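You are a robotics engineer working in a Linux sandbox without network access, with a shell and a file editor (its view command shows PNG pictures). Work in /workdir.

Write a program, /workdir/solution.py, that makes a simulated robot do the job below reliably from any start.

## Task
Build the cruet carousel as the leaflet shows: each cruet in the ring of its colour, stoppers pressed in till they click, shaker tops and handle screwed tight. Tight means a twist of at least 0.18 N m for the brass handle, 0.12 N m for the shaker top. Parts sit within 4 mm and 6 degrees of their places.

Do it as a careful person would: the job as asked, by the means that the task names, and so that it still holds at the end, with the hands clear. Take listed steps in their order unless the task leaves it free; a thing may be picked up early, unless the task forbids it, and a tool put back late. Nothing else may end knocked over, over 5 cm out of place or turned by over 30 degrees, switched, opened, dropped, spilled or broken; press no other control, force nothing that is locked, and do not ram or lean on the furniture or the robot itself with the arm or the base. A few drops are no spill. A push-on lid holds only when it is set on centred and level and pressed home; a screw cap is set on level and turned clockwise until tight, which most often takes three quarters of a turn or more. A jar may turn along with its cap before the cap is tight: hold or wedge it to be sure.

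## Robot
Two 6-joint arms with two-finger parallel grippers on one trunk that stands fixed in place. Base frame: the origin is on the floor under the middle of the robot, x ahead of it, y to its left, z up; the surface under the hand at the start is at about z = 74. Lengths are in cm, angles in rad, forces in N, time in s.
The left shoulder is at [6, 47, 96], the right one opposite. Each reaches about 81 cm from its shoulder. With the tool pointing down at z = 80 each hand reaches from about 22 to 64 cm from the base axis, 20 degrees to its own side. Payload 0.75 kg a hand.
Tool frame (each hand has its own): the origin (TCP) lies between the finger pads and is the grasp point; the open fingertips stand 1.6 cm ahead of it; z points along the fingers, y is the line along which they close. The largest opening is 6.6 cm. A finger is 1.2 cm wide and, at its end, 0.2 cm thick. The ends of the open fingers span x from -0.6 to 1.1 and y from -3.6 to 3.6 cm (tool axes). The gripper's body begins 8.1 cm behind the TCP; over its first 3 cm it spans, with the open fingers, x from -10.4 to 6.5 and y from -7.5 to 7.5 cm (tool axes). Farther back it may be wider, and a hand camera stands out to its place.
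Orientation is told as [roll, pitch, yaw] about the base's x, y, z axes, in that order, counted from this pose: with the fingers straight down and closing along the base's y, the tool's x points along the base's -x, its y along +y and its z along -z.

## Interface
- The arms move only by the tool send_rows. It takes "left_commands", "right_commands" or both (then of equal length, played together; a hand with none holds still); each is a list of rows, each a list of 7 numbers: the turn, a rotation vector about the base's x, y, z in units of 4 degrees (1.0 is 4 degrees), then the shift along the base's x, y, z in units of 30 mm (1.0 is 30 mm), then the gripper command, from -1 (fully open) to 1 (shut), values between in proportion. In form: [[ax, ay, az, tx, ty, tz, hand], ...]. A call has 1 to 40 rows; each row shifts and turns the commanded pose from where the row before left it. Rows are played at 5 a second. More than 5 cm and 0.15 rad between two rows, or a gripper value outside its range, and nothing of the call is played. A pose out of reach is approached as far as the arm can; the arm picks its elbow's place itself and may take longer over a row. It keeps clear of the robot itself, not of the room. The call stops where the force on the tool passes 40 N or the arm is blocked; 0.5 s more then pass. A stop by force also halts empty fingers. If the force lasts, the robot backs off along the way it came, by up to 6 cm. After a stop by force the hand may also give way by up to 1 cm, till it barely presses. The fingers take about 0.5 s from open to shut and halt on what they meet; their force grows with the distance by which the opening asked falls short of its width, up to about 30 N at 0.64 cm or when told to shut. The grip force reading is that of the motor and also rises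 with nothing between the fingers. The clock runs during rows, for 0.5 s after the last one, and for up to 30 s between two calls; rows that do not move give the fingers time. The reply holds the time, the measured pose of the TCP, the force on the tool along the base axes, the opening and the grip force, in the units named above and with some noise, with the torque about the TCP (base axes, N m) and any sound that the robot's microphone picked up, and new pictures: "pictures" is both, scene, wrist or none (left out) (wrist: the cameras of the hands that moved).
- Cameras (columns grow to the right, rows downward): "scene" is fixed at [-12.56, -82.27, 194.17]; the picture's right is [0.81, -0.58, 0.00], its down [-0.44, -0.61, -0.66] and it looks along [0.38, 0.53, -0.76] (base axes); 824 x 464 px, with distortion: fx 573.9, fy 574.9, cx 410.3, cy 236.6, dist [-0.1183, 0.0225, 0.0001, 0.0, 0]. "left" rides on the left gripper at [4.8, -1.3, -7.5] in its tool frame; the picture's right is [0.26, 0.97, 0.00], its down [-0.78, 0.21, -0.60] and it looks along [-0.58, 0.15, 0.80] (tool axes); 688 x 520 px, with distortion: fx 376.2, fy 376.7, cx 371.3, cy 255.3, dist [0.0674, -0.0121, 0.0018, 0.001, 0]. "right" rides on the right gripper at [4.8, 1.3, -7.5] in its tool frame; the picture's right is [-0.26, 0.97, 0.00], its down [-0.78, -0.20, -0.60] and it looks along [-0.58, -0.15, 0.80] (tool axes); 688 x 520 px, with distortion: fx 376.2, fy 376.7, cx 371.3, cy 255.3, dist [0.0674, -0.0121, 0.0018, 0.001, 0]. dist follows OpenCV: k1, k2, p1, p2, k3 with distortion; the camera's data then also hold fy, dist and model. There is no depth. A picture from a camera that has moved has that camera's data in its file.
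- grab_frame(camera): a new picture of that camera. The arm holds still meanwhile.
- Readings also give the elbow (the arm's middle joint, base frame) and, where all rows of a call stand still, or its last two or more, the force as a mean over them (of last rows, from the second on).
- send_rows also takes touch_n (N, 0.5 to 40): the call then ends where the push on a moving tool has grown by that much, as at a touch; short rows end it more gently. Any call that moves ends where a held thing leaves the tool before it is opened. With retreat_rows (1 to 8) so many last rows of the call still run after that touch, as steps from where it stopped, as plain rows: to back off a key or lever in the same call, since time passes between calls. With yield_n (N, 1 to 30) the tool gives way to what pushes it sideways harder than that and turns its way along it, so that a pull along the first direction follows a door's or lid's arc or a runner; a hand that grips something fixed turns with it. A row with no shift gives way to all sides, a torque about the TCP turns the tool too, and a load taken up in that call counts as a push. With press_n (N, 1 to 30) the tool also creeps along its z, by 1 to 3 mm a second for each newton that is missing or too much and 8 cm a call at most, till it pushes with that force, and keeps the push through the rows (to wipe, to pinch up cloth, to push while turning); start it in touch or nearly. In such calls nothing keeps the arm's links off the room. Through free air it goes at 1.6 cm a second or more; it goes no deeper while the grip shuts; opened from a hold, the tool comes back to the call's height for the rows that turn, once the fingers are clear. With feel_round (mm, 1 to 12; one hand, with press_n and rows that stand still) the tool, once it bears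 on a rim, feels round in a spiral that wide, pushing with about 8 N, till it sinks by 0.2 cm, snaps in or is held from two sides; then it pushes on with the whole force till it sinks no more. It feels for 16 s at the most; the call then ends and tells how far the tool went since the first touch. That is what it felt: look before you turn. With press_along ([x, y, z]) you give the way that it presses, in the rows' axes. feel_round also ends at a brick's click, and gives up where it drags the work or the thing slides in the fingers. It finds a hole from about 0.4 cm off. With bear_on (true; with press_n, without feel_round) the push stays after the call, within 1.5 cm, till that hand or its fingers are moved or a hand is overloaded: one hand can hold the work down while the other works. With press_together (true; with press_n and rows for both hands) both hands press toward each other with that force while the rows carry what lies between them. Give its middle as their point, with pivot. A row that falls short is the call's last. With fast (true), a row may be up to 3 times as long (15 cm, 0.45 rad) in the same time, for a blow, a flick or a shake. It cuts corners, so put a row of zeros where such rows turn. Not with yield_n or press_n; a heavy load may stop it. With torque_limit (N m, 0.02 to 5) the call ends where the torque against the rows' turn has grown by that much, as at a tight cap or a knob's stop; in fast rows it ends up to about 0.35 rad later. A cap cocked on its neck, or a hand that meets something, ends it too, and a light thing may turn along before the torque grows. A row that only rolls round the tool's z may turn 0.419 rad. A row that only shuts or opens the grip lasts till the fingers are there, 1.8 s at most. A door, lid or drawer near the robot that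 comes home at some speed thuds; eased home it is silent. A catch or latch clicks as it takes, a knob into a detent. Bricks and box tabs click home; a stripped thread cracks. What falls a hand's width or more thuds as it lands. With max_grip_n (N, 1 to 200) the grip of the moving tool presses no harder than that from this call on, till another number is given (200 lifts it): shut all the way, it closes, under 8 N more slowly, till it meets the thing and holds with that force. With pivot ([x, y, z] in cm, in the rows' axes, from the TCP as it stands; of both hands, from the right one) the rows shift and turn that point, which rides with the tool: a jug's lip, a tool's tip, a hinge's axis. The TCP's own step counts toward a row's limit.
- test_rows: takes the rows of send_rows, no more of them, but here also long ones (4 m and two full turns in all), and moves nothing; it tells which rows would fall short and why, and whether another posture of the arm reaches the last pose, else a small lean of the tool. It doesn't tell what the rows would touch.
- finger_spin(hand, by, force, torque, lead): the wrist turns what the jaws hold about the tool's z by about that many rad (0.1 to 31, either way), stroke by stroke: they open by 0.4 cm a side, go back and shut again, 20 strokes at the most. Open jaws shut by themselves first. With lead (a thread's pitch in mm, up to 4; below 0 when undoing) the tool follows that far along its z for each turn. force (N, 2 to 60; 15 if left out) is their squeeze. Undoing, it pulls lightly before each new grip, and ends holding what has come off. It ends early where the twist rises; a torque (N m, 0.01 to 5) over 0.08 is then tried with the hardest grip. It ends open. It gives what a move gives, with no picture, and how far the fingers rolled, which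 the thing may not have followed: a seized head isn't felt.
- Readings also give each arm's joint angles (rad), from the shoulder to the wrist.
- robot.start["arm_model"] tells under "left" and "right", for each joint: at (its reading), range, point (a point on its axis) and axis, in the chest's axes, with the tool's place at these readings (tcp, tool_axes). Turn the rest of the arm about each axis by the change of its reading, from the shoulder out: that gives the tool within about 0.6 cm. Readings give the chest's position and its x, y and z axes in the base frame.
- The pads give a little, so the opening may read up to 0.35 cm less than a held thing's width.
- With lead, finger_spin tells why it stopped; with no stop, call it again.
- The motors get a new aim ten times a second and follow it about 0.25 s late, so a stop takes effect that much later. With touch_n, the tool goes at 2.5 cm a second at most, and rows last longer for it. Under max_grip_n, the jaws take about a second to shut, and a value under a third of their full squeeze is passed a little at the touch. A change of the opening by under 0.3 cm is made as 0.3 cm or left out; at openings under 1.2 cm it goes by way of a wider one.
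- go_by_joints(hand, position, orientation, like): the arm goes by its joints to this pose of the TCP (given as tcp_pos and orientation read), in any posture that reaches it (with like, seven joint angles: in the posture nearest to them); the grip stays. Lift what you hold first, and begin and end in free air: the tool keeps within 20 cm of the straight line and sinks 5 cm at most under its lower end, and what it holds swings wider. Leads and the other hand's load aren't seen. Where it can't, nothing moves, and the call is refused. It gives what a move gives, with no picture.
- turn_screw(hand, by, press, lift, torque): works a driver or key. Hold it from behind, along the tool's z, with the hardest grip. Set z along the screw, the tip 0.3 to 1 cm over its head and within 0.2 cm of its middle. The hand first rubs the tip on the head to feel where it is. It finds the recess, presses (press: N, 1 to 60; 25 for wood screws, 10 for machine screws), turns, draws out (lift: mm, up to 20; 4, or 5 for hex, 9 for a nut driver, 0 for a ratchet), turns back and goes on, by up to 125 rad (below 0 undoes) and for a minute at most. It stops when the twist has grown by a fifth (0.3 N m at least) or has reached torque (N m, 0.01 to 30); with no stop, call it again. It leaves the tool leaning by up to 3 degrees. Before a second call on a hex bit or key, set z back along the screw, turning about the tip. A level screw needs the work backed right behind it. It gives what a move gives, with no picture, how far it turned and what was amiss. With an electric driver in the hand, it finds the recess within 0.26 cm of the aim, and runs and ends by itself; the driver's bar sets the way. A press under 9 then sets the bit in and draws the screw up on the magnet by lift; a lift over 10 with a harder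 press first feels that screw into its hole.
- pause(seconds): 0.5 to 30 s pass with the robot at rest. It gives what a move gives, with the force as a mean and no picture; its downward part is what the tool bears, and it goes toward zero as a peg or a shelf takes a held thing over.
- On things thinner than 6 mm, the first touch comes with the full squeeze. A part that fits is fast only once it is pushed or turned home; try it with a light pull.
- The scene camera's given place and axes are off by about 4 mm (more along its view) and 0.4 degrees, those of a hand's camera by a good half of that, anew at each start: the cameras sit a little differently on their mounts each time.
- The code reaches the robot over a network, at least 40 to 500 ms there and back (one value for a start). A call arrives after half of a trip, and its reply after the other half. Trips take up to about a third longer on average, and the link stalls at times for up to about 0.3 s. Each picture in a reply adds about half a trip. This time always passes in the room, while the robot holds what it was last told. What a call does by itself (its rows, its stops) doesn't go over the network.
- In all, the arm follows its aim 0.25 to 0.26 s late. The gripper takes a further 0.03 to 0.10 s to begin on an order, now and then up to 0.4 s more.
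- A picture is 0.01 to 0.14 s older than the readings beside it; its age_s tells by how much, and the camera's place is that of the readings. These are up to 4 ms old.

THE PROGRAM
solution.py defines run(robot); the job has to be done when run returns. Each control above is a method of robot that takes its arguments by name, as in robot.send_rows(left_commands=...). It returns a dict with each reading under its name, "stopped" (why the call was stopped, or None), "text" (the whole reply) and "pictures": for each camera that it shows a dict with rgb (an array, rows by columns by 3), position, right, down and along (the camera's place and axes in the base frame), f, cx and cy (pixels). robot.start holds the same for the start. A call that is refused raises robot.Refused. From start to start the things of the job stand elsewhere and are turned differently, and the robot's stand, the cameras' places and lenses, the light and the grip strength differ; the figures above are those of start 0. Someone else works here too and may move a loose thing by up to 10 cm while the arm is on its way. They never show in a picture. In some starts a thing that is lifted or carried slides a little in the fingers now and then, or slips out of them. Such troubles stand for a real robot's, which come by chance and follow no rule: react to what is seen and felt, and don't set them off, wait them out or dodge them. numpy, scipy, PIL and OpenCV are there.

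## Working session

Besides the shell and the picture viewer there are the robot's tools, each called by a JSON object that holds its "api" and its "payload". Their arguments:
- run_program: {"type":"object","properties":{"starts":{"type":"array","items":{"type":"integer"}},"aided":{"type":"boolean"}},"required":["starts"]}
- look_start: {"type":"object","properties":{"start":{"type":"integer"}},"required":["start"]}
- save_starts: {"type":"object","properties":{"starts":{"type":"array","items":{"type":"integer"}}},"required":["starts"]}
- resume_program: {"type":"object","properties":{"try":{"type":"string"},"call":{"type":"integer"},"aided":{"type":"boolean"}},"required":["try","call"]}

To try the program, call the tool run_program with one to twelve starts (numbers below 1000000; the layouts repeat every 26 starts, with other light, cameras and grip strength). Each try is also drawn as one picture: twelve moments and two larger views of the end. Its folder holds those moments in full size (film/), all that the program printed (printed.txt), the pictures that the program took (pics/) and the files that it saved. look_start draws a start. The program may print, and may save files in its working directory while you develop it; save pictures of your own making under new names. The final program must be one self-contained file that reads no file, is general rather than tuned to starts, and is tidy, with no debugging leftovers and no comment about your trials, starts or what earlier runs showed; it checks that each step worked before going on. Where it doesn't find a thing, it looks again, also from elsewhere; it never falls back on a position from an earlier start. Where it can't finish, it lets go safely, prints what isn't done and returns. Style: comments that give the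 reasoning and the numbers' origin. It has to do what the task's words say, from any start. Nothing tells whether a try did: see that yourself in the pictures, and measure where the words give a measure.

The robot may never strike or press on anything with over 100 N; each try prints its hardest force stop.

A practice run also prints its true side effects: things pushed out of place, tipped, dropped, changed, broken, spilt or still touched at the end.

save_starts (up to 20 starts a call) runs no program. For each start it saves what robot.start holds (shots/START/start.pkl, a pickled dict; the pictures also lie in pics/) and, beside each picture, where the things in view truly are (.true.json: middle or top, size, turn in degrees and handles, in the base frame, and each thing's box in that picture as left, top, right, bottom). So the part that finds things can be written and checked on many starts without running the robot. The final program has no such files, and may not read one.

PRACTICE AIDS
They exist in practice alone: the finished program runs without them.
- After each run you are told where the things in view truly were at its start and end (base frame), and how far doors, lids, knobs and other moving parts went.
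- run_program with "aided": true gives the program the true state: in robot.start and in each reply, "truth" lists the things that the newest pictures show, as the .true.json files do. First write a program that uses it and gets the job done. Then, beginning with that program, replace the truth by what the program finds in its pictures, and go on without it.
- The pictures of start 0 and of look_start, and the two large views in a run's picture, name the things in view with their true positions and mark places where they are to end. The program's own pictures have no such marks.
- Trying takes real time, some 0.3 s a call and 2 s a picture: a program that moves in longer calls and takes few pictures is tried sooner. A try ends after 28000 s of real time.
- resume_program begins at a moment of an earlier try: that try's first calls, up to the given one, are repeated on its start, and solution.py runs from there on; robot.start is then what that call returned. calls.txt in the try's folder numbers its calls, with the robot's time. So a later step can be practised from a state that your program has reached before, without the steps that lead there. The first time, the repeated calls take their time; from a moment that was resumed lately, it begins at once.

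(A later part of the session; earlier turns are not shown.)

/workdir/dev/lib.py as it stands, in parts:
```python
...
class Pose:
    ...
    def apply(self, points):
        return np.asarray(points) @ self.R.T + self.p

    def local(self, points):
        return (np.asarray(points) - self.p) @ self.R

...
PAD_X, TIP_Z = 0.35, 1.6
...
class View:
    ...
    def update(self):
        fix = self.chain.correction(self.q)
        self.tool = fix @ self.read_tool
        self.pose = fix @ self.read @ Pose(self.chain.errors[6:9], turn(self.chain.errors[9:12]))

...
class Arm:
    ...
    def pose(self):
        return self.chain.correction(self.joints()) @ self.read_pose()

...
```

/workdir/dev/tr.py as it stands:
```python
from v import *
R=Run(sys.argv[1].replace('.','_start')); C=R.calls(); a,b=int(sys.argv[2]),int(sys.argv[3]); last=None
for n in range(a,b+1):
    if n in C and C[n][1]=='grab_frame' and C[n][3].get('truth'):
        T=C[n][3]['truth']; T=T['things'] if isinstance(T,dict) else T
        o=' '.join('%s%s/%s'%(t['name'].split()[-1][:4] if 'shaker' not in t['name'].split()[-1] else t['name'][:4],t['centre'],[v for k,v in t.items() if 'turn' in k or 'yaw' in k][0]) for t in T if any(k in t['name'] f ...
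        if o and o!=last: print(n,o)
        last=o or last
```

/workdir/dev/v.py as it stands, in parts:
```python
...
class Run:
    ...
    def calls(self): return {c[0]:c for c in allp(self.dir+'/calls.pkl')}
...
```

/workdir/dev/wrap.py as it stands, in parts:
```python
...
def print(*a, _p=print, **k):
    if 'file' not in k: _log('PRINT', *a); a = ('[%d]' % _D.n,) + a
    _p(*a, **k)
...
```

```bash
cd /workdir; for d in runs/02[5-8]*; do awk -v d=$(basename $d) '/>screw [a-z]+\[/{k=$4; sub(/\[.*/,"",k)} /torque grew/{getline x; r=$0; sub(/.*in row /,"",r); sub(/ .*/,"",r); print d,k,"row",r,x}' $d/log.txt; done | cut -c1-200; sed -n 165,215p dev/src_old2/m_turn.py
```

```text
025_start0 handle row 3  327  622.0  .bear R miss [-0.6 -0.   1.2] F [0.3 1.4 0.2] n 57 f 2 w 2.52 tw -0.010
025_start0 handle row 4  353  698.5  .bear R miss [0.4 0.7 1.2] F [-0.1 -0.6 -0.3] n 57 f 2 w 2.49 tw 0.019
025_start0 handle row 5  369  739.8  .bear R miss [0.4 0.6 1.2] F [-2.8 -2.9 -0.1] n 57 f 2 w 2.49 tw -0.041
025_start0 handle row 4  385  780.5  .bear R miss [-0.8 -0.2  1.2] F [-1.6 -3.3  0.4] n 57 f 2 w 2.49 tw -0.001
025_start0 handle row 25  391  795.0  .bear R miss [-0.2  0.3  0.4] F [-2.4 -3.7  0.2] n 52 f 2 w 2.49 tw -0.124
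025_start1 handle row 12  305  585.8  .bear L miss [0.5 0.4 1.3] F [ 1.  -1.1  3.2] n 57 f 2 w 2.49 tw -0.027
025_start1 handle row 5  331  663.7  .bear L miss [-0.1 -0.3  1.2] F [ 1.2 -2.2  0.9] n 57 f 2 w 2.49 tw -0.028
025_start1 handle row 3  347  707.0  .bear L miss [ 0.1 -1.1  1.4] F [ 1.1 -2.2  1.1] n 57 f 2 w 2.49 tw -0.001
025_start1 handle row 3  363  750.8  .bear L miss [-0.   0.5  1.3] F [ 1.4 -1.6  0. ] n 57 f 2 w 2.49 tw 0.008
025_start1 handle row 5  379  792.9  .bear L miss [ 0.2 -0.4  1.2] F [ 1.2 -0.7  1.4] n 57 f 2 w 2.49 tw -0.044
025_start1 handle row 4  395  835.3  .bear L miss [0.  0.9 1.2] F [ 0.5 -2.3  2.2] n 57 f 2 w 2.49 tw -0.016
025_start1 handle row 3  411  878.0  .bear L miss [0.1 0.3 1.2] F [ 1.6 -2.3  2.1] n 57 f 2 w 2.49 tw 0.013
025_start1 top row 9  674 1346.4  .bear L miss [ 0.3 -1.   2.4] F [ 2.3 -4.2  4.3] n 57 f 10 w 3.27 tw -0.035
025_start1 top row 3  701 1404.7  .bear L miss [ 0.8 -0.   3.2] F [-0.8  2.3  1.6] n 57 f 10 w 3.30 tw 0.013
025_start1 top row 4  717 1448.1  .bear L miss [-0.9  0.2  2.9] F [-0.5  2.2  2.2] n 57 f 10 w 3.27 tw 0.003
025_start1 top row 9  733 1495.1  .bear L miss [4.8 1.5 1.4] F [-1.2  1.4  5. ] n 57 f 10 w 3.21 tw -0.009
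025_start1 top row 9  760 1560.7  .bear L miss [3.  0.1 1.8] F [-0.9  0.5  3.6] n 57 f 10 w 3.27 tw -0.015
025_start1 top row 30  766 1580.4  .bear L miss [ 9.   6.9 -0.2] F [-1.1  0.3  3.8] n 47 f 10 w 3.18 tw 0.032
025_start1 top row 4  781 1615.4  .bear L miss [0.4 1.6 2.6] F [-0.6  0.8  2.7] n 57 f 10 w 3.27 tw 0.040
025_start1 top row 9  797 1659.9  .bear L miss [3.7 3.9 1.3] F [-0.3  2.   4.3] n 57 f 10 w 3.24 tw -0.046
025_start1 top row 30  803 1679.6  .bear L miss [ 3.6 -0.   1.3] F [-1.8  1.4  4.9] n 48 f 10 w 3.24 tw -0.040
025_start1 top row 8  818 1717.2  .bear L miss [1.2 0.7 2. ] F [-1.3  1.9  3.7] n 57 f 10 w 3.27 tw -0.036
025_start1 top row 33  824 1738.3  .bear L miss [ 3.3  1.5 -1.1] F [-1.5  1.6  4.4] n 48 f 10 w 3.21 tw -0.061
025_start1 top row 5  860 1834.7  .bear L miss [-0.6  1.   2.8] F [-1.9  2.3  1.9] n 57 f 10 w 3.30 tw -0.036
025_start1 top row 6  876 1880.9  .bear L miss [-2.1  0.1  2.6] F [-1.4  2.8  2.8] n 57 f 10 w 3.27 tw -0.046
025_start1 top row 15  892 1930.7  .bear L miss [3.9 1.4 2.2] F [ 3.7 -5.2  4.6] n 57 f 10 w 3.30 tw -0.007
025_start1 top row 14  908 1980.5  .bear L miss [ 2.6 -0.1  1.5] F [-1.6  1.5  4.1] n 57 f 10 w 3.30 tw -0.076
025_start1 top row 22  914 1997.8  .bear L miss [3.5 2.5 0.1] F [-0.8  2.4  4.3] n 42 f 10 w 3.24 tw -0.019
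025_start1 top row 13 1210 2554.4  .bear L miss [-3.   1.9  3.6] F [-1.9  1.7  1.8] n 57 f 10 w 3.27 tw -0.048
025_start1 top row 13 1226 2598.7  .bear L miss [1.4 0.  1.7] F [-0.7  0.8  4.7] n 57 f 10 w 3.27 tw -0.030
025_start1 top row 25 1232 2617.3  .bear L miss [2.5 1.7 0.5] F [-1.1  2.2  4.5] n 44 f 10 w 3.30 tw -0.039
025_start1 top row 6 1247 2655.3  .bear L miss [ 1.5 -1.1  2.5] F [-0.7  2.2  4.9] n 57 f 10 w 3.21 tw -0.067
025_start1 top row 13 1263 2703.0  .bear L miss [ 0.4 -0.3  0.2] F [-1.3  1.2  4.1] n 57 f 10 w 3.21 tw -0.035
025_start1 top row 22 1269 2718.3  .bear L miss [ 1.9  2.7 -0. ] F [-1.4  2.7  5. ] n 44 f 10 w 3.21 tw -0.080
025_start1 top row 9 1284 2758.7  .bear L miss [1.  0.4 1.5] F [-2.2  2.8  4.2] n 57 f 10 w 3.27 tw -0.046
025_start1 top row 4 1290 2769.8  .bear L miss [1.  0.1 0.7] F [-2.1  1.9  4.2] n 49 f 10 w 3.27 tw -0.047
025_start1 top row 24 1296 2787.3  .bear L miss [ 1.3  1.7 -1.5] F [-0.9  2.5  3.6] n 44 f 10 w 3.21 tw -0.070
025_start1 top row 10 1311 2828.1  .bear L miss [-0.4 -0.8  2.4] F [-0.3  1.3  4. ] n 57 f 10 w 3.30 tw 0.000
025_start1 top row 10 1327 2875.0  .bear L miss [1.8 0.5 1.6] F [-1.7  3.1  3.6] n 57 f 10 w 3.27 tw -0.018
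025_start1 top row 24 1333 2892.5  .bear L miss [ 1.7  1.9 -0.9] F [-0.6  1.7  3.4] n 46 f 10 w 3.21 tw -0.002
025_start1 top row 6 1348 2931.6  .bear L miss [1.6 1.1 2. ] F [-0.1  1.   3.2] n 57 f 10 w 3.30 tw -0.007
025_start19 handle row 21  372  722.1  .bear L miss [-2.6  0.9 -0.1] F [ 6.5 -8.7  5.1] n 27 f 2 w 2.48 tw -0.005
025_start24 handle row 4  304  507.6  .bear L miss [0.6 0.2 1.4] F [-1.5  2.7 -0.3] n 57 f 2 w 2.51 tw 0.012
025_start24 handle row 7  320  548.4  .bear L miss [ 0.5 -0.7  1.3] F [-1.9  1.2 -0.1] n 57 f 2 w 2.51 tw -0.040
025_start24 handle row 5  336  587.1  .bear L miss [ 0.5 -0.9  1.3] F [-0.8  0.7  0.3] n 57 f 2 w 2.49 tw -0.008
025_start24 handle row 3  362  664.2  .bear L miss [ 0.5 -0.3  1.4] F [-1.2  1.1 -0.5] n 57 f 2 w 2.49 tw -0.011
025_start24 handle row 7  378  703.6  .bear L miss [ 0.3 -0.9  1.3] F [ 3.1 -6.8  3.7] n 57 f 2 w 2.49 tw -0.031
025_start24 handle row 7  385  723.1  .bear L miss [ 0.6 -0.6 -0.2] F [-2.   2.3  0. ] n 50 f 2 w 2.49 tw -0.113
025_start3 handle row 7  286  499.1  .bear L miss [1.  0.6 1. ] F [ 5.7 -6.9  4.9] n 57 f 2 w 2.48 tw -0.039
025_start3 handle row 3  312  574.1  .bear L miss [0.8 0.4 1.2] F [ 5.8 -9.1  5.4] n 57 f 2 w 2.48 tw -0.041
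025_start3 handle row 4  328  618.9  .bear L miss [0.7 0.2 1. ] F [ 5.8 -6.7  4.8] n 57 f 2 w 2.48 tw -0.013
025_start3 handle row 3  344  659.3  .bear L miss [ 1.  -0.4  1. ] F [ 6.4 -7.9  6.3] n 57 f 2 w 2.51 tw -0.036
025_start3 handle row 8  360  701.2  .bear L miss [1.  0.5 1.1] F [ 6.4 -7.4  5.6] n 57 f 2 w 2.51 tw -0.037
025_start3 handle row 3  379  747.9  .bear L miss [0.9 0.2 1.1] F [ 6.3 -8.5  4.5] n 57 f 2 w 2.48 tw -0.025
027_start11 handle row 36  376  718.6  .bear L miss [-1.  -2.  -0.2] F [ 8.9 -9.1  5.8] n 38 f 2 w 2.49 tw -0.046
027_start12 handle row 6  344  637.8  .bear R miss [-0.6  1.   1.1] F [0.4 1.2 0.8] n 38 f 2 w 2.48 tw -0.009
027_start19 handle row 18  442  842.7  .bear R miss [-2.8  0.9 -0.3] F [ 8.1 10.5  5.8] n 16 f 2 w 2.52 tw -0.087
027_start2 handle row 10  340  600.5  .bear R miss [-0.4  1.1  0.9] F [ 1.3  1.3 -0.3] n 38 f 2 w 2.50 tw -0.026
027_start7 handle row 25  323  562.4  .bear R miss [ 1.5 -0.8 -0. ] F [3.8 5.1 1. ] n 21 f 2 w 2.48 tw 0.022
    A thread runs free, is stiff for its last 30 degrees or so, and then stops dead.
    """

    def __init__(self, arm, pitch, push, twist):
        self.arm, self.pitch, self.push, self.twist = arm, pitch, push, twist
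        self.friction = [0.06]  # what the wrist reads while the thread runs free
        self.stiff = 0.0  # the angle turned at the full twist
        self.tight = False

    def felt(self):
        """The twist about the upright, from the last joint alone: the others' friction is far larger."""
        axis = self.arm.read_pose().R[:, 2]
        return float(np.dot(self.arm.reading("ft_torque"), axis) / axis[2])

    def turn(self, poses):
        arm, done, careful = self.arm, 0, 0
        top = arm.pose().p[2]
        poses = [Pose([*pose.p[:2], top - self.pitch * STEP * k / (2 * math.pi)], pose.R) for k, pose in enumerate(poses)]
        while done < len(poses) - 1 and not self.tight:
            if careful or self.stiff:
                done, careful = done + 1, max(careful - 1, 0)
                arm.bear([poses[done]], -UP * self.push)
                twist = self.felt() - np.median(self.friction)
                self.stiff += STEP * (twist > self.twist + 0.02)
                self.tight = self.stiff > 0.8 or (self.stiff > 0.15 and twist > self.twist + 0.14)
            elif arm.bear(poses[done:], -UP * self.push, torque_limit=0.13):
                R = arm.pose().R
                done, careful = int(np.argmin([np.linalg.norm(pose.R - R) for pose in poses])), 5
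            else:
                done = len(poses)
                self.friction.append(self.felt())
```

```bash
cd /workdir/dev; export PYTHONPATH=.:$PYTHONPATH; ./lg 028.10 270 330 | cut -c1-220 | head -90; python tr.py 028.10 280 292 collar tray | cut -c1-300
```

```text
 271 447.5 fit foot 0.46 cage 0.48 ball 0.00 ball 0.00 ball 0.00 ball 0.00 ball 0.11 ball -0.12 [0.4 0.2 0.1]
 271 447.5 fit plat 0.38 foot 0.47 cage 0.47 ball 0.00 ball 0.00 ball 0.00 ball 0.00 ball 0.11 ball -0.12 [ 0.4 0.1 -0.3] [0.2 0.2 0. ]
 271 447.5 .look True hold [0.35 0.04 2.84] tilt 1.2 w 3.27
 272 450.1 .approach L miss [ 0.7 -0.8 1.7] F [ 1.1 -0.8 0. ] z 86.34
 273 451.5 .push L miss [-0.6 0.6 0.5] F [ 1.1 -1.3 -0.3] z 85.49
 274 453.5 .push L miss [-0.6 0.3 3.1] F [-0.4 0.6 2.1] z 83.19
 275 455.7 .push L miss [-0.6 -0.6 3.7] F [ 2.6 -2.4 0.7] z 80.14
 280 459.9 fit foot 0.35 plat 0.56 [-0.5 0.2 0.9]
 280 459.9 fit plat 0.53 [-0. -0. -0.2]
 280 459.9 .measure platter True off [-0. -0. 0.] tilt 0.0
 280 459.9 == STEP 12 mount a collar cpu 56 MB 294 min 17.0
 280 459.9 >mount collar[64.67 49.33 74.5 ] seat[37.11 3.78 80.88] plan(0.52 l 0.00)
 280 459.9 >pick collar[64.67 49.33 74.5 ] plan(0.52 l 0.00)
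 282 465.7 fit coll 0.68 [-0.5 -0.1 0. ]
 283 469.5 .push L miss [-0.4 -3.8 0.5] F [ 2.1 -1.1 2.5] z 78.23
 284 470.7 .push L miss [ 0.1 -0.7 1.5] F [-1.2 0.7 2.6] z 76.73
 285 472.1 .push L miss [-0.9 1.3 -1.8] F [-9.2 -1.1 3. ] z 76.23
 286 477.7 .shut w 3.06 grip 27.9
 286 477.7 >miss collar[64.62 49.32 74.5 ]
 286 477.7 PRINT Looking again, since the fingers missed the collar.
 286 477.7 == STEP 13 check cpu 57 MB 294 min 17.5
 298 496.7 fit foot 0.40 plat 0.62 [0.1 0.2 0.8]
 298 496.7 .read_rings ['soy', 'vinegar', 'chilli', 'salt', 'pepper']
 298 496.7 fit coll 0.20 [ 0.2 -0.5 -0.4]
 298 496.7 .measure collar False off [ 0.2 -0.5 -0.6] tilt 0.4
 298 496.7 == STEP 14 mount a collar cpu 57 MB 294 min 18.1
 306 508.6 >spot v collar 1
 306 508.6 fit coll 0.68 [0.4 0.1 0. ]
 306 508.6 fit coll 0.09 [-0.3 0.5 0. ]
 306 508.6 <spot [collar[64.36 49.43 74.5 ]] 
 306 508.6 >set_up collar[64.36 49.43 74.5 ]
 306 508.6 PRINT Looking again, since there is no clear grip for the collar.
 306 508.6 == STEP 15 check cpu 59 MB 294 min 18.6
 316 523.2 fit foot 0.47 plat 0.60 [0.1 0.1 0.7]
 316 523.2 == STEP 16 mount a collar cpu 59 MB 294 min 19.0
 316 523.2 >set_up collar[64.36 49.43 74.5 ]
 316 523.2 PRINT Looking again, since there is no clear grip for the collar.
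 316 523.2 == STEP 17 check cpu 60 MB 294 min 19.0
 326 536.8 fit foot 0.46 plat 0.61 [-0.1 -0. 0.8]
 326 536.8 == STEP 18 mount a collar cpu 61 MB 294 min 19.4
 326 536.8 >set_up collar[64.36 49.43 74.5 ]
 326 536.8 PRINT Looking again, since there is no clear grip for the collar.
 326 536.8 == STEP 19 check cpu 62 MB 294 min 19.5
280 coll[64.5, 49.2, 74.9]/-173.0
```

```bash
cd /workdir; cat src/i_work.py src/j_scout.py
```

```text
OVER_TRAYS = TRAY + 9.0 + TIP_Z  # with the tool this high, the fingertips pass over the tallest loose part


class Bench:
    """What stands where, and the hands' ways between it."""

    def __init__(self, link):
        self.link = link
        self.arms = self.left, self.right = Arm(link, "left"), Arm(link, "right")
        self.observer = None
        self.forget()

    def forget(self):
        self.things, self.trays = [], []
        # As posts: the table, and the plate that the arms stand on, which ends at x = 20 with its top at 83.3.
        self.fixtures = np.array([[45.0, 0.0, 200.0, TABLE], [20.6 - 1000.0, 0.0, 1000.0, 83.5]])

    def other(self, arm):
        return self.left if arm is self.right else self.right

    def add_fixtures(self, points, radius, top):
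        self.fixtures = np.r_[self.fixtures, np.c_[points[:, :2], np.full(len(points), radius), np.zeros(len(points)) + top]]

    def posts(self, *left_out):
        held = [arm.held for arm in self.arms]
        return np.concatenate([self.fixtures] + [t.posts() for t in self.things if t not in (*held, *left_out)])

    def clearance(self, arm, pose, posts):
        """How far the hand is from the posts: with what it holds, or empty at any opening, as that may change on the way."""
        if arm.held:
            points = [BODY_POINTS, finger_points(arm.opening), arm.hold.apply(arm.held.skin())]
        else:
            points = [BODY_POINTS] + [finger_points(opening) for opening in (0.0, FULL_OPENING / 2, FULL_OPENING)]
        return gap(pose.apply(np.concatenate(points)), posts)

    def clear_above(self, arm, pose, room=1.2):
        """The lowest pose straight above this one that leaves the hand that much room."""
        posts = self.posts()
        for rise in np.arange(0.0, 25.0, 0.5):
            if self.clearance(arm, pose.shifted(UP * rise), posts) >= room:
                break
        return pose.shifted(UP * rise)

    def rise(self, arm):
        """Lifts the hand straight up till it is clear of everything."""
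        arm.move(arm.within_reach(self.clear_above(arm, arm.pose())), pace=1.2)

    def route(self, arm, goal):
        """Poses on the way to goal: straight up, and over at the lowest height that is clear."""
        ends, posts = (arm.pose(), goal), self.posts()
        lowest = min(end.p[2] for end in ends)
        # Someone may have moved a part: the empty hand keeps above them all.
        for level in (lowest if arm.held else max(lowest, OVER_TRAYS)) + np.arange(0.0, 30.0, 1.5):
            tops = [arm.within_reach(end.shifted(UP * (level - end.p[2]))) if level > end.p[2] else end for end in ends]
            first = arm.joints() if tops[0] is ends[0] else arm.joints_for(tops[0])
            last = arm.joints_for(tops[1])
            if first is None or last is None:
                continue
            poses = [arm.chain.true_pose(q) for q in arm.way(first, last, 2.0)]
            # The arm strays by up to a centimetre on a long way, less so near its ends.
            if all(self.clearance(arm, pose, posts) > min(2.0, 0.9 + 0.3 * min(np.linalg.norm(pose.p - end.p) for end in ends))
                   for pose in poses):
                return [top for top, end in zip(tops, ends) if top is not end]
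        raise Trouble("no clear way for the %s hand" % arm.side)

    def travel(self, arm, goal):
        other = self.other(arm)
        if self.observer is arm:
            self.observer = None
            # Where the hands have crossed, the one that came last has to leave first.
            if (arm.pose().p[1] - other.pose().p[1]) * arm.sign < 10.0:
                self.park(other)
        arm.move(*self.route(arm, goal), goal)

    def park(self, arm):
        """Takes a hand back to its own side, out of the other's way and high above the tray."""
        rest = Pose([33.0, 40.0 * arm.sign, 97.0], attitude(0.0))
        if np.linalg.norm(arm.pose().p - rest.p) > 3.0:
            self.travel(arm, rest)

    def make_way(self, arm, point):
        """Parks the other hand unless it is well to its own side of a point that this one is going to."""
        other = self.other(arm)
        if (other.pose().p[1] - point[1]) * other.sign < 24.0:
            self.park(other)

    def watch(self, worker, point, poses):
        """Sets the other hand's camera to see a point from another side, while the worker is in these poses.

        One camera alone tells a distance along its view only by size.
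        """
        arm, posts = self.other(worker), self.posts()
        hand = cKDTree(np.concatenate([pose.apply(np.r_[BODY_POINTS, finger_points(5.0)]) for pose in poses]))
        ring = np.array([point + heading(a) for a in np.arange(12) * math.pi / 6])
        tool, best = poses[0], (-math.inf, None)
        arm.ask_opening(FULL_OPENING)
        for distance, lean, swing in itertools.product((27.0, 33.0), (0.55, 0.3), (0.0, 0.35, -0.35, 0.7, -0.7)):
            pose = arm.facing(point, distance, arm.bearing(point) + swing, lean)
            if arm.reach_left(pose) < 1.0 or arm.joints_for(pose) is None or self.clearance(arm, pose, posts) < 2.5:
                continue
            eye = pose.apply(arm.eye)
            hidden = [thing.blocks(ring, eye) for thing in self.things if thing is not worker.held and 2.5 < thing.away(point) < 20]
            hidden += [hull_blocks(planes, tool.local(ring), tool.local(eye), 0.1) for planes in hand_hulls(3.0)]
            apart = hand.query(pose.apply(np.r_[BODY_POINTS, finger_points(FULL_OPENING)]))[0].min()
            angle = np.linalg.norm(np.cross(unit(eye - point), unit(tool.apply(worker.eye) - point)))
            merit = (0.5 * angle - np.any(hidden, axis=0).mean() - 0.03 * distance - 0.15 * abs(swing) + min(0.0, apart - 5.0)
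                     - 0.01 * np.linalg.norm(pose.p - arm.pose().p))
            best = max(best, (merit, pose), key=lambda b: b[0])
        if best[0] < -3.0:
            return self.park(arm)
        if np.linalg.norm(best[1].p - arm.pose().p) > 1.5:
            if (worker.pose().p[1] - best[1].p[1]) * worker.sign < 21.0:
                self.park(worker)
            self.travel(arm, best[1])
        self.observer = arm

    def views(self, arm):
        """New pictures of this hand's camera and, if it is watching, the other's."""
        views = [arm.look()]
        if self.observer is self.other(arm):
            views.append(self.observer.look())
            views[1].other_hands.append((views[0].tool, hand_hulls(arm.opening)))
        if arm.held:
            arm.held.pose = views[0].tool @ arm.hold
        return views

    def view_of(self, point, distance, swing=0.0):
        """A picture of a place from the nearer hand, as steeply from above as it reaches; [] if none does."""
        for arm in sorted(self.arms, key=lambda a: a.distance(point)):
            arm.ask_opening(FULL_OPENING)
            for lean in (-0.25, 0.0, 0.2, 0.4, 0.6, 0.8):
                pose = self.clear_above(arm, arm.facing(point, distance, arm.bearing(point) + swing, lean), 2.5)
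                if arm.reach_left(pose) > 1.0 and arm.joints_for(pose) is not None:
                    self.make_way(arm, pose.p)
                    self.travel(arm, pose)
                    self.observer = None
                    return [arm.look()]
        return []

    def plan(self, thing, frames, rise):
        """The best way to take a part and to put it into one of these frames, coming down by rise."""
        best, kind = Plan(), thing.kind
        around, own = self.posts(thing), thing.posts()
        if thing.upright() and frames[0].tilt() < 0.1:
            grips = [(grip_pose(kind, lean), lean) for lean in (0.0, 0.15, 0.3, 0.45, 0.6, 0.75, 0.9, 1.05)]
        else:  # a turn is best shared evenly between taking and putting
            even = (thing.pose.tilt() + frames[0].tilt()) / 2
            grips = [(side_grip(kind, sign * (even + more)), abs(more))
                     for more in (0.0, 0.12, -0.12, 0.3, -0.3, 0.5, -0.5) for sign in (1, -1)]
        for (grip, cost), arm in itertools.product(grips, self.arms):
            if best.merit > 2.4 - cost:  # more than any stances can give
                continue
            merit, take = best_stance(arm, frames_of(thing), grip, open_for(kind), around, own, 6.0)
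            if merit + 1.25 - cost > best.merit and take:
                more, put = best_stance(arm, frames, grip, GRIPS[kind][0] + RELEASE, around, None, rise)
                # Either stance touching something spoils the plan.
                merit = merit + more - cost + 3.0 * (min(merit, 0.0) + min(more, 0.0))
                if merit > best.merit:
                    best = Plan(merit, arm, grip, take, put)
        return best


# Where the left camera looks (x, y on the table), from how far, and the hand's yaw and lean; the right
# one does the mirror image. Each place shows from several sides, and the wrist's postures differ
# enough to tell the joints' errors apart.
SURVEY = [(40, 46, 30, 0.0, -0.1), (57, 47, 31, 0.4, 0.15), (53, 33, 31, 0.9, 0.35), (37, 24, 28, 0.5, -0.2),
          (63, 27, 33, -0.2, 0.25), (36, 36, 28, -0.6, -0.25), (46, 28, 29, -1.0, 0.0), (52, 18, 31, -1.5, 0.35),
          (64, 6, 42, -0.5, 0.6), (49, 4, 31, -0.8, 0.25), (36, 6, 31, -1.1, 0.1), (58, 14, 36, 0.0, 0.4)]
AREA = np.array([[18.0, -68.0], [84.0, 66.0]])  # all of the table that the hands can work on
DECKS = {"foot": 1.55, "cage": 1.0, "platter": 1.0}  # the discs, and how thick they are
# Shares of a part's edges that show: chance gives up to a third, and never close to a half.
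LIKELY, SURE = 0.35, 0.45


class Scout:
    """Finds the parts, and what else stands on the table."""

    def __init__(self, bench):
        self.bench = bench
        self.lost_at = None  # where a part went missing last
        self.looks = 0

    def survey(self):
        """Pictures of the whole table. The hands go through their stations in opposite order, so they never meet."""
        arms, views = self.bench.arms, []
        for stations in zip(SURVEY, SURVEY[::-1]):
            rows = {}
            for arm, (x, y, distance, yaw, lean) in zip(arms, stations):
                goal = arm.facing(np.array([x, arm.sign * y, TABLE]), distance, arm.sign * yaw, lean)
                rows[arm] = arm.rows_for(arm.path_through([arm.must_reach(goal)], 4.5))
            stopped = self.bench.link.send(rows)
            if stopped:
                raise Trouble(stopped)
            views += [arm.look() for arm in arms]
        return views

    def take_stock(self):
        """Calibrates the arms and notes what is on the table."""
        bench, chains, views = self.bench, [arm.chain for arm in self.bench.arms], self.survey()
        bench.forget()
        for chain in chains:
            pixels = [view.smooth[::6, ::6].reshape(-1, 3) for view in views if view.chain is chain]
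            chain.white = np.percentile(np.concatenate(pixels), 98, axis=0)
        tracks = feature_tracks(views)
        calibrate(views, chains, tracks)
        # The discs are large enough to be found while heights are still unsure by half a centimetre.
        chart = Chart(views, *AREA, 0.15)
        for kind in DECKS:
            rest = Pose(UP * (TABLE if kind == "foot" else TRAY))
            trials = candidates(chart, kind, rest, self.free(chart, 5.0), 2)
            shares = {t: fit([([t], (0.5, 0.5, 0, 0, 0, 0.05))], views, bench.things, (6, 4, 3))[t] for t in trials}
            if not trials:
                raise Trouble("the %s was not found" % kind)
            bench.things.append(max(trials, key=shares.get))
        calibrate(views, chains, tracks, bench.things, 5)
        self.find_trays(Chart(views, *AREA, 0.2))
        self.find_bystanders(tracks[4])
        for tray in bench.trays:  # now that it is known where they are, their corners get a look from above
            views = views + self.views_around(tray.pose.p, [(-10, 8), (11, 9), (11, -9), (-10, -8)], 31.0)
        chart = self.chart_of_table(views)
        # Those that are hardest to mistake go first, and bar their places to the others.
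        for kind in ("chilli", "salt", "pepper", "soy", "vinegar", "handle", "lid", "top", "collar", "stopper", "ball"):
            self.spot(chart, kind, COUNTS[kind])
        sharp = [thing for thing in bench.things if thing.upright() and thing.kind in (*DECKS, *CRUETS, "collar")]
        calibrate(views, chains, tracks, sharp, 4)
        for thing in bench.things:
            fit([([thing], (0.1, 0.1, 0, 0, 0, 0.02))], views, bench.things, (2,))

    def find_trays(self, chart):
        """The trays lie to the left and the right, the strip that holds the balls in the left one."""
        bench, points = self.bench, chart.points(0.0)
        for sign in (1.0, -1.0):
            score, tray = find_plate(chart, (16.7, 15.5), 1.5, 75.2, sign * points[..., 1] > 12.0)
            if score < 0.3:
                raise Trouble("the trays were not found")
            bench.trays.append(tray)
            floor = np.array([(x, y, 0.0) for x in np.linspace(-14, 14, 8) for y in np.linspace(-13, 13, 8)])
            bench.add_fixtures(tray.pose.apply(floor), 3.0, TRAY)
            bench.add_fixtures(tray.border(0.7, 0.5)[0], 0.5, 75.25)
        score, strip = find_plate(chart, (1.6, 13.5), 0.0, 75.05, bench.trays[0].outside(points) < 0)
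        if score > 0.5:
            bench.add_fixtures(strip.pose.apply(np.outer(np.linspace(-12.3, 12.3, 25), [0, 1, 0])), 1.65, 75.05)

    def find_bystanders(self, points):
        """Makes obstacles of the leaflet and whatever else carries clusters of features above the table."""
        bench = self.bench
        strange = (points[:, 2] > 76.0) & (points[:, 0] > 30.0) & (points[:, 0] < 95.0)
        for tray in bench.trays:
            strange &= tray.outside(points) > 1.0
        for thing in bench.things:
            strange &= thing.away(points) > thing.radius + 2.0
        points = points[strange]
        points = points[cKDTree(points).query_ball_point(points, 2.5, return_length=True) >= 5]
        points = points[np.argsort(-points[:, 2])]
        points = points[np.unique(np.round(points[:, :2] / 2.0), axis=0, return_index=True)[1]]
        bench.add_fixtures(points, 2.0, points[:, 2] + 1.5)

    def free(self, chart, radius, *left_out):
        """The chart's places at which a part of this radius would not overlap a known one."""
        free = np.ones((len(chart.xs), len(chart.ys)), bool)
        for thing in self.bench.things:
            if thing not in left_out:
                x, y, _ = thing.middle()
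                free &= np.hypot(chart.xs[:, None] - x, chart.ys - y) > thing.radius + radius - 0.6
        return free

    def grounds(self, chart, radius, on_decks):
        """The levels that a part may rest on, the likeliest first, each with its free places."""
        points, free = chart.points(0.0), self.free(chart, radius)
        outside = np.min([tray.outside(points) for tray in self.bench.trays], axis=0)
        grounds = [(TRAY, free & (outside < 0.5 - radius)), (TABLE, free & (outside > radius - 0.5))]
        discs = [thing for thing in self.bench.things if thing.kind in DECKS]
        for disc in discs if on_decks else ():
            grounds.append((disc.pose.p[2] + DECKS[disc.kind], self.free(chart, radius, *discs) & (disc.away(points) < disc.radius)))
        return [(level, places) for level, places in grounds if places.any()]

    def looks_right(self, thing, views):
        """Whether a thing has its kind's colour, and not rather that of a kind with the same shape."""
        if thing.kind not in COLOURS:
            return True
        colours = thing.colours(views, self.bench.things)
        gaps = {kind: colour_gap(colours, kind) for kind in COLOURS if KINDS[kind] is thing.pieces and len(colours)}
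        return bool(gaps) and gaps[thing.kind] == min(gaps.values()) < 0.6

    def spot(self, chart, kind, count, on_decks=False):
        """Adds up to count things of a kind that the chart shows and that are not yet known; returns them."""
        bench, shares = self.bench, {}
        radius = KINDS[kind][0][0].radius
        for rest, (level, free) in itertools.product(rests(kind), self.grounds(chart, radius, on_decks)):
            for thing in candidates(chart, kind, rest.shifted(UP * level), free, count + 3):
                reaches = (4, 2, 2) if thing.upright() else (8, 5, 3, 2, 2)  # a lying one's yaw is known to 8 degrees only
                share = fit([([thing], (0.2, 0.2, 0, 0, 0, 0.2))], chart.views, bench.things, reaches)[thing]
                rivals = [t for t in shares if t.away(thing.middle()) < 1.5 * radius]
                if share > max([LIKELY] + [shares[t] for t in rivals]) and self.looks_right(thing, chart.views):
                    shares = {**{t: s for t, s in shares.items() if t not in rivals}, thing: share}
            if sum(share > SURE for share in shares.values()) >= count:
                break
        found = sorted(shares, key=shares.get, reverse=True)[:count]
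        bench.things += found
        return found

    def chart_of_table(self, views):
        middles = np.array([tray.pose.p[:2] for tray in self.bench.trays])
        return Chart(views, middles.min(axis=0) - 24.0, middles.max(axis=0) + 22.0)

    def views_around(self, point, offsets, distance=28.0):
        """Pictures from above of the places at these offsets from a point.

        The yaw goes on by the golden section from picture to picture, so a second look never repeats the first.
        """
        views = []
        for x, y in offsets:
            place = np.array([point[0] + x, point[1] + y, TRAY])
            views += self.bench.view_of(place, distance, 1.3 * (self.looks * 0.382 % 1 - 0.5))
            self.looks += 1
        return views

    def searches(self, near):
        """Charts from new pictures: of the surroundings of a place, if one is given, then of the whole table."""
        views = []
        if near is not None:
            views += self.views_around(near, [(4, 0), (-4, 6), (-4, -6), (-9, 0)])
            yield Chart(views, near[:2] - 16.0, near[:2] + 16.0)
        left, right = (tray.pose.p for tray in self.bench.trays)
        for middle in (left, (left + right) / 2, right):
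            views += self.views_around(middle, [(7, 8), (-13, 8), (-4, 0), (-13, -8), (7, -8)])
        yield self.chart_of_table(views)

    def miss(self, thing):
        self.bench.things.remove(thing)
        self.lost_at = thing.middle()

    def find(self, kinds):
        """Searches for one more part for each entry of a list of kinds."""
        for chart in self.searches(self.lost_at) if kinds else ():
            kinds = [kind for kind in kinds if not self.spot(chart, kind, 1, on_decks=True)]
            if not kinds:
                break
```

```bash
cd /workdir/dev; export PYTHONPATH=.:$PYTHONPATH; python v.py 6 028.10:282,306; python - <<'E'
from v import *
import lib
R=Run('028_start10'); C=R.calls()
for n in range(280,290):
    print(n,C[n][1],[(t['name'],t['centre'],t['yaw'],t['tilt']) for t in C[n][3].get('truth') or [] if 'collar' in t['name'] or 'tray' in t['name']], C[n][3]['left_tcp_pos'],C[n][3]['left_orientation'],C[n][3]['left_grip_width'])
job=R.job(12); t=job.bench.trays[0]; print(t.pose.p,math.degrees(math.atan2(t.pose.R[1,0],t.pose.R[0,0])), t.pose.local(np.array([64.62,49.32,74.5])))
for th in job.bench.things: print(th.kind,th.pose.p)
E
```

```text
Traceback (most recent call last):
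  File "<stdin>", line 5, in <module>
KeyError: 'left_tcp_pos'
```

View /workdir/v/a.png

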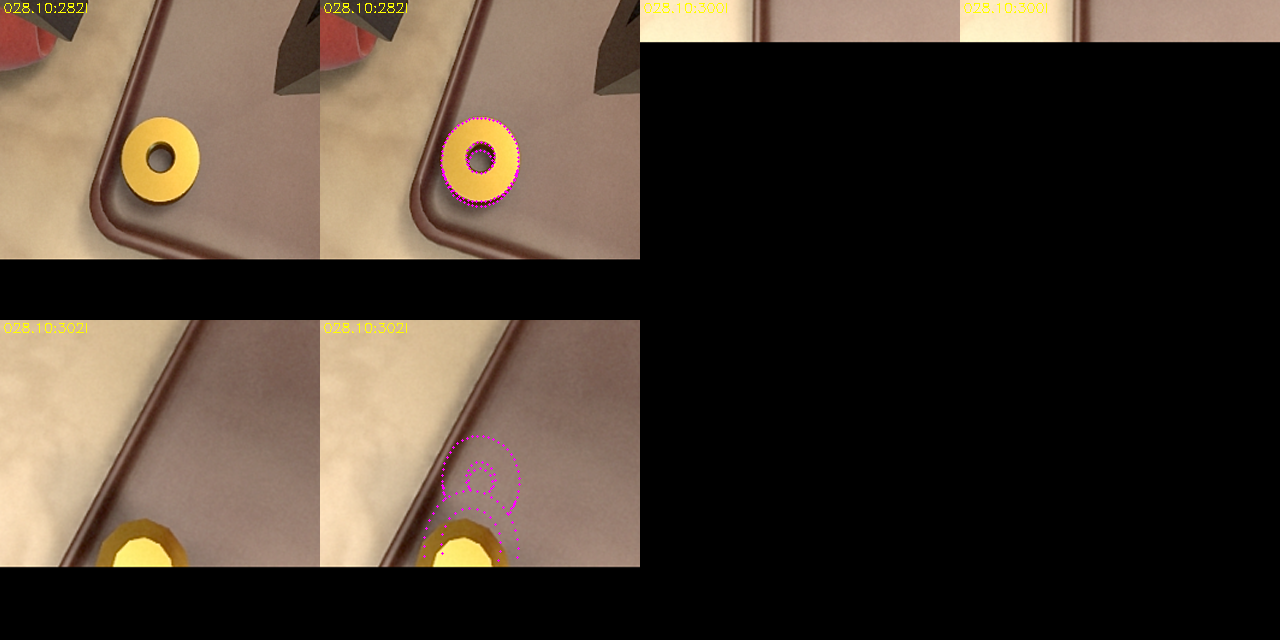

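```bash
cd /workdir/dev; export PYTHONPATH=.:$PYTHONPATH; python - <<'E'
from v import *
import lib
R=Run('028_start10'); C=R.calls()
for n in range(280,290):
    r=C[n][3]
    print(n,C[n][1],[(t['name'],t['centre'],t['yaw'],t['tilt']) for t in r.get('truth') or [] if 'collar' in t['name'] or 'tray' in t['name']], r.get('left_tcp_pos'),r.get('left_orientation'),r.get('left_grip_width'),r.get('left_wrist_force'),r['stopped'])
job=R.job(12); t=job.bench.trays[0]; print(t.pose.p,math.degrees(math.atan2(t.pose.R[1,0],t.pose.R[0,0])), t.pose.local(np.array([64.62,49.32,74.5])))
for th in job.bench.things: print(th.kind,th.pose.p)
arm=job.bench.left
for n in (283,284,285,286):
    job.bench.link.reply.update(C[n][3]); P=arm.pose(); print(n,P.p,np.round(P.R,2).tolist(), t.pose.local(P.apply(np.array([[0.25,s*arm.opening/2,TIP_Z] for s in (1,-1)]))))
E
grep -n "def finger_points" -A22 ../src/*.py; grep -n "class Plate" -A30 ../src/*.py; grep -n "PAD_X\|TIP_Z" ../src/a_kin.py ../src/b_view.py ../src/d_shape.py | head
```

```text
280 grab_frame [('brass collar', [64.5, 49.2, 74.9], -173.0, 0)] None None None None None
281 send_rows [('brass collar', [64.5, 49.2, 74.9], -173.0, 0)] [64.34, 48.75, 85.72] [-0.012, 0.011, -1.499] 4.37 [-7.0, -0.7, 1.5] None
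282 grab_frame [('brass collar', [64.5, 49.2, 74.9], -173.0, 0)] None None None None None
283 send_rows [('brass collar', [64.5, 49.2, 74.9], -173.0, 0)] [64.54, 48.33, 78.4] [0.011, 0.038, -1.511] 4.37 [2.1, -1.1, 2.5] None
284 send_rows [('brass collar', [64.5, 49.2, 74.9], -173.0, 0)] [64.59, 48.64, 77.01] [0.012, 0.049, -1.51] 4.37 [-1.2, 0.7, 2.6] None
285 send_rows [('brass collar', [64.5, 49.2, 74.9], -173.0, 0)] [64.49, 48.84, 76.18] [0.012, 0.047, -1.512] 4.37 [-9.2, -1.1, 3.0] None
286 send_rows [('brass collar', [64.3, 49.3, 74.9], -170.0, 0)] [64.6, 48.88, 76.17] [0.017, 0.047, -1.508] 3.06 [5.0, -0.5, 4.6] None
287 send_rows [('brass collar', [64.3, 49.3, 74.9], -169.0, 0)] [64.59, 48.88, 76.17] [0.021, 0.047, -1.508] 3.06 [16.7, 0.4, 2.7] None
288 send_rows [('brass collar', [64.2, 49.3, 74.9], -169.0, 0)] [64.52, 48.92, 76.2] [0.016, 0.046, -1.518] 5.47 [1.1, -0.2, 0.8] None
289 send_rows [('brass collar', [64.2, 49.3, 74.9], -169.0, 0)] [64.07, 48.91, 77.18] [-0.009, 0.047, -1.517] 5.47 [2.4, -0.3, -4.4] None
[50.  36.6 75.2] 0.0 [14.62 12.72 -0.7 ]
foot [37.11  3.78 74.  ]
platter [37.11  3.78 77.55]
chilli [ 54.49 -10.32  74.5 ]
salt [ 54.51 -17.74  74.5 ]
pepper [ 46.19 -10.33  74.5 ]
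soy [ 62.46 -10.28  74.5 ]
vinegar [ 62.49 -17.73  74.5 ]
handle [51.97 49.43 74.5 ]
lid [ 47.12 -17.04  74.5 ]
top [ 48.2  -28.24  74.5 ]
top [ 41.22 -27.97  74.5 ]
collar [64.67 49.33 74.5 ]
stopper [ 36.41 -14.17  74.5 ]
stopper [ 31.84 -17.44  75.1 ]
283 [64.59 48.59 78.28] [[0.0, 1.0, 0.0], [1.0, -0.0, -0.01], [-0.01, 0.0, -1.0]] [[16.78 12.22  1.48]
 [12.41 12.23  1.47]]
284 [64.63 48.9  76.88] [[-0.0, 1.0, 0.0], [1.0, 0.0, 0.0], [0.0, 0.0, -1.0]] [[16.82 12.56  0.08]
 [12.45 12.56  0.07]]
285 [64.53 49.11 76.05] [[0.0, 1.0, 0.0], [1.0, -0.0, 0.0], [0.0, 0.0, -1.0]] [[16.72 12.76 -0.75]
 [12.35 12.76 -0.76]]
286 [64.64 49.15 76.03] [[-0.0, 1.0, 0.01], [1.0, 0.0, 0.0], [0.0, 0.01, -1.0]] [[16.18 12.81 -0.75]
 [13.12 12.8  -0.78]]
../src/b_view.py:39:def finger_points(opening):
../src/b_view.py-40-    one = np.concatenate([block.points for block in FINGER]) + [0.0, opening / 2, 0.0]
../src/b_view.py-41-    return np.r_[one, one * [1.0, -1.0, 1.0]]
../src/b_view.py-42-
../src/b_view.py-43-
../src/b_view.py-44-BODY_POINTS = np.concatenate([block.points for block in BODY])
../src/b_view.py-45-
../src/b_view.py-46-
../src/b_view.py-47-def hull_blocks(planes, points, eye, margin):
../src/b_view.py-48-    """Whether the sight lines from points to eye pass through the hull, grown by margin."""
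../src/b_view.py-49-    a = points @ planes[:, :3].T + planes[:, 3] - margin
../src/b_view.py-50-    b = eye @ planes[:, :3].T + planes[:, 3] - margin
../src/b_view.py-51-    with np.errstate(divide="ignore", invalid="ignore"):
../src/b_view.py-52-        t = a / (a - b)
../src/b_view.py-53-    enter = np.where(a > 0, np.where(b > 0, 2.0, t), 0.0).max(axis=1)
../src/b_view.py-54-    leave = np.where((a <= 0) & (b > 0), t, 1.0).min(axis=1)
../src/b_view.py-55-    return enter < leave
../src/b_view.py-56-
../src/b_view.py-57-
../src/b_view.py-58-class View:
../src/b_view.py-59-    """A picture with its camera; the camera's pose follows the arm's calibration."""
../src/b_view.py-60-
../src/b_view.py-61-    def __init__(self, picture, chain, q, tool, opening):
../src/f_find.py:231:class Plate:
../src/f_find.py-232-    """A flat rectangle with round corners that lies roughly square to the robot: a tray or the ball strip."""
../src/f_find.py-233-
../src/f_find.py-234-    def __init__(self, pose, half, corner):
../src/f_find.py-235-        self.pose, self.half, self.corner = pose, np.array(half), corner
../src/f_find.py-236-
../src/f_find.py-237-    def border(self, spacing, inset=0.0):
../src/f_find.py-238-        """Points and tangents along its straight edges."""
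../src/f_find.py-239-        points, tangents = [], []
../src/f_find.py-240-        for axis, sign in ((0, 1), (0, -1), (1, 1), (1, -1)):
../src/f_find.py-241-            length = self.half[1 - axis] - max(self.corner, inset)
../src/f_find.py-242-            for t in np.linspace(-length, length, int(2 * length / spacing) + 2):
../src/f_find.py-243-                points.append(np.eye(3)[axis] * sign * (self.half[axis] - inset) + np.eye(3)[1 - axis] * t)
../src/f_find.py-244-                tangents.append(np.eye(3)[1 - axis])
../src/f_find.py-245-        return self.pose.apply(points), np.array(tangents) @ self.pose.R.T
../src/f_find.py-246-
../src/f_find.py-247-    def outside(self, points):
../src/f_find.py-248-        """How far points lie outside it, seen from above; below zero within."""
../src/f_find.py-249-        beyond = np.abs((points[..., :2] - self.pose.p[:2]) @ self.pose.R[:2, :2]) - self.half
../src/f_find.py-250-        return np.linalg.norm(np.maximum(beyond, 0), axis=-1) + np.minimum(beyond.max(axis=-1), 0)
../src/f_find.py-251-
../src/f_find.py-252-
../src/f_find.py-253-def find_plate(chart, half, corner, z, allowed):
../src/f_find.py-254-    """The best match for a plate with its top at z and its middle at an allowed place: (score, plate)."""
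../src/f_find.py-255-    best = (-1.0, None)
../src/f_find.py-256-    for yaw in np.radians(np.arange(-15.0, 15.1)):
../src/f_find.py-257-        plate = Plate(Pose(UP * z, turn(UP * yaw)), half, corner)
../src/f_find.py-258-        score = np.where(allowed, chart.match(*plate.border(chart.cell)), -1)
../src/f_find.py-259-        (i, j), = chart.peaks(score, 1)
../src/f_find.py-260-        plate.pose.p[:2] = chart.xs[i], chart.ys[j]
../src/f_find.py-261-        best = max(best, (score[i, j], plate), key=lambda b: b[0])
../src/b_view.py:20:PAD_X, TIP_Z = 0.35, 1.6
../src/b_view.py:21:FINGER = [Block(0.6, (-0.25, 0.95, 0.0, 0.2, TIP_Z), (-1.7, 2.7, 0.2, 2.0, -4.8)),
```

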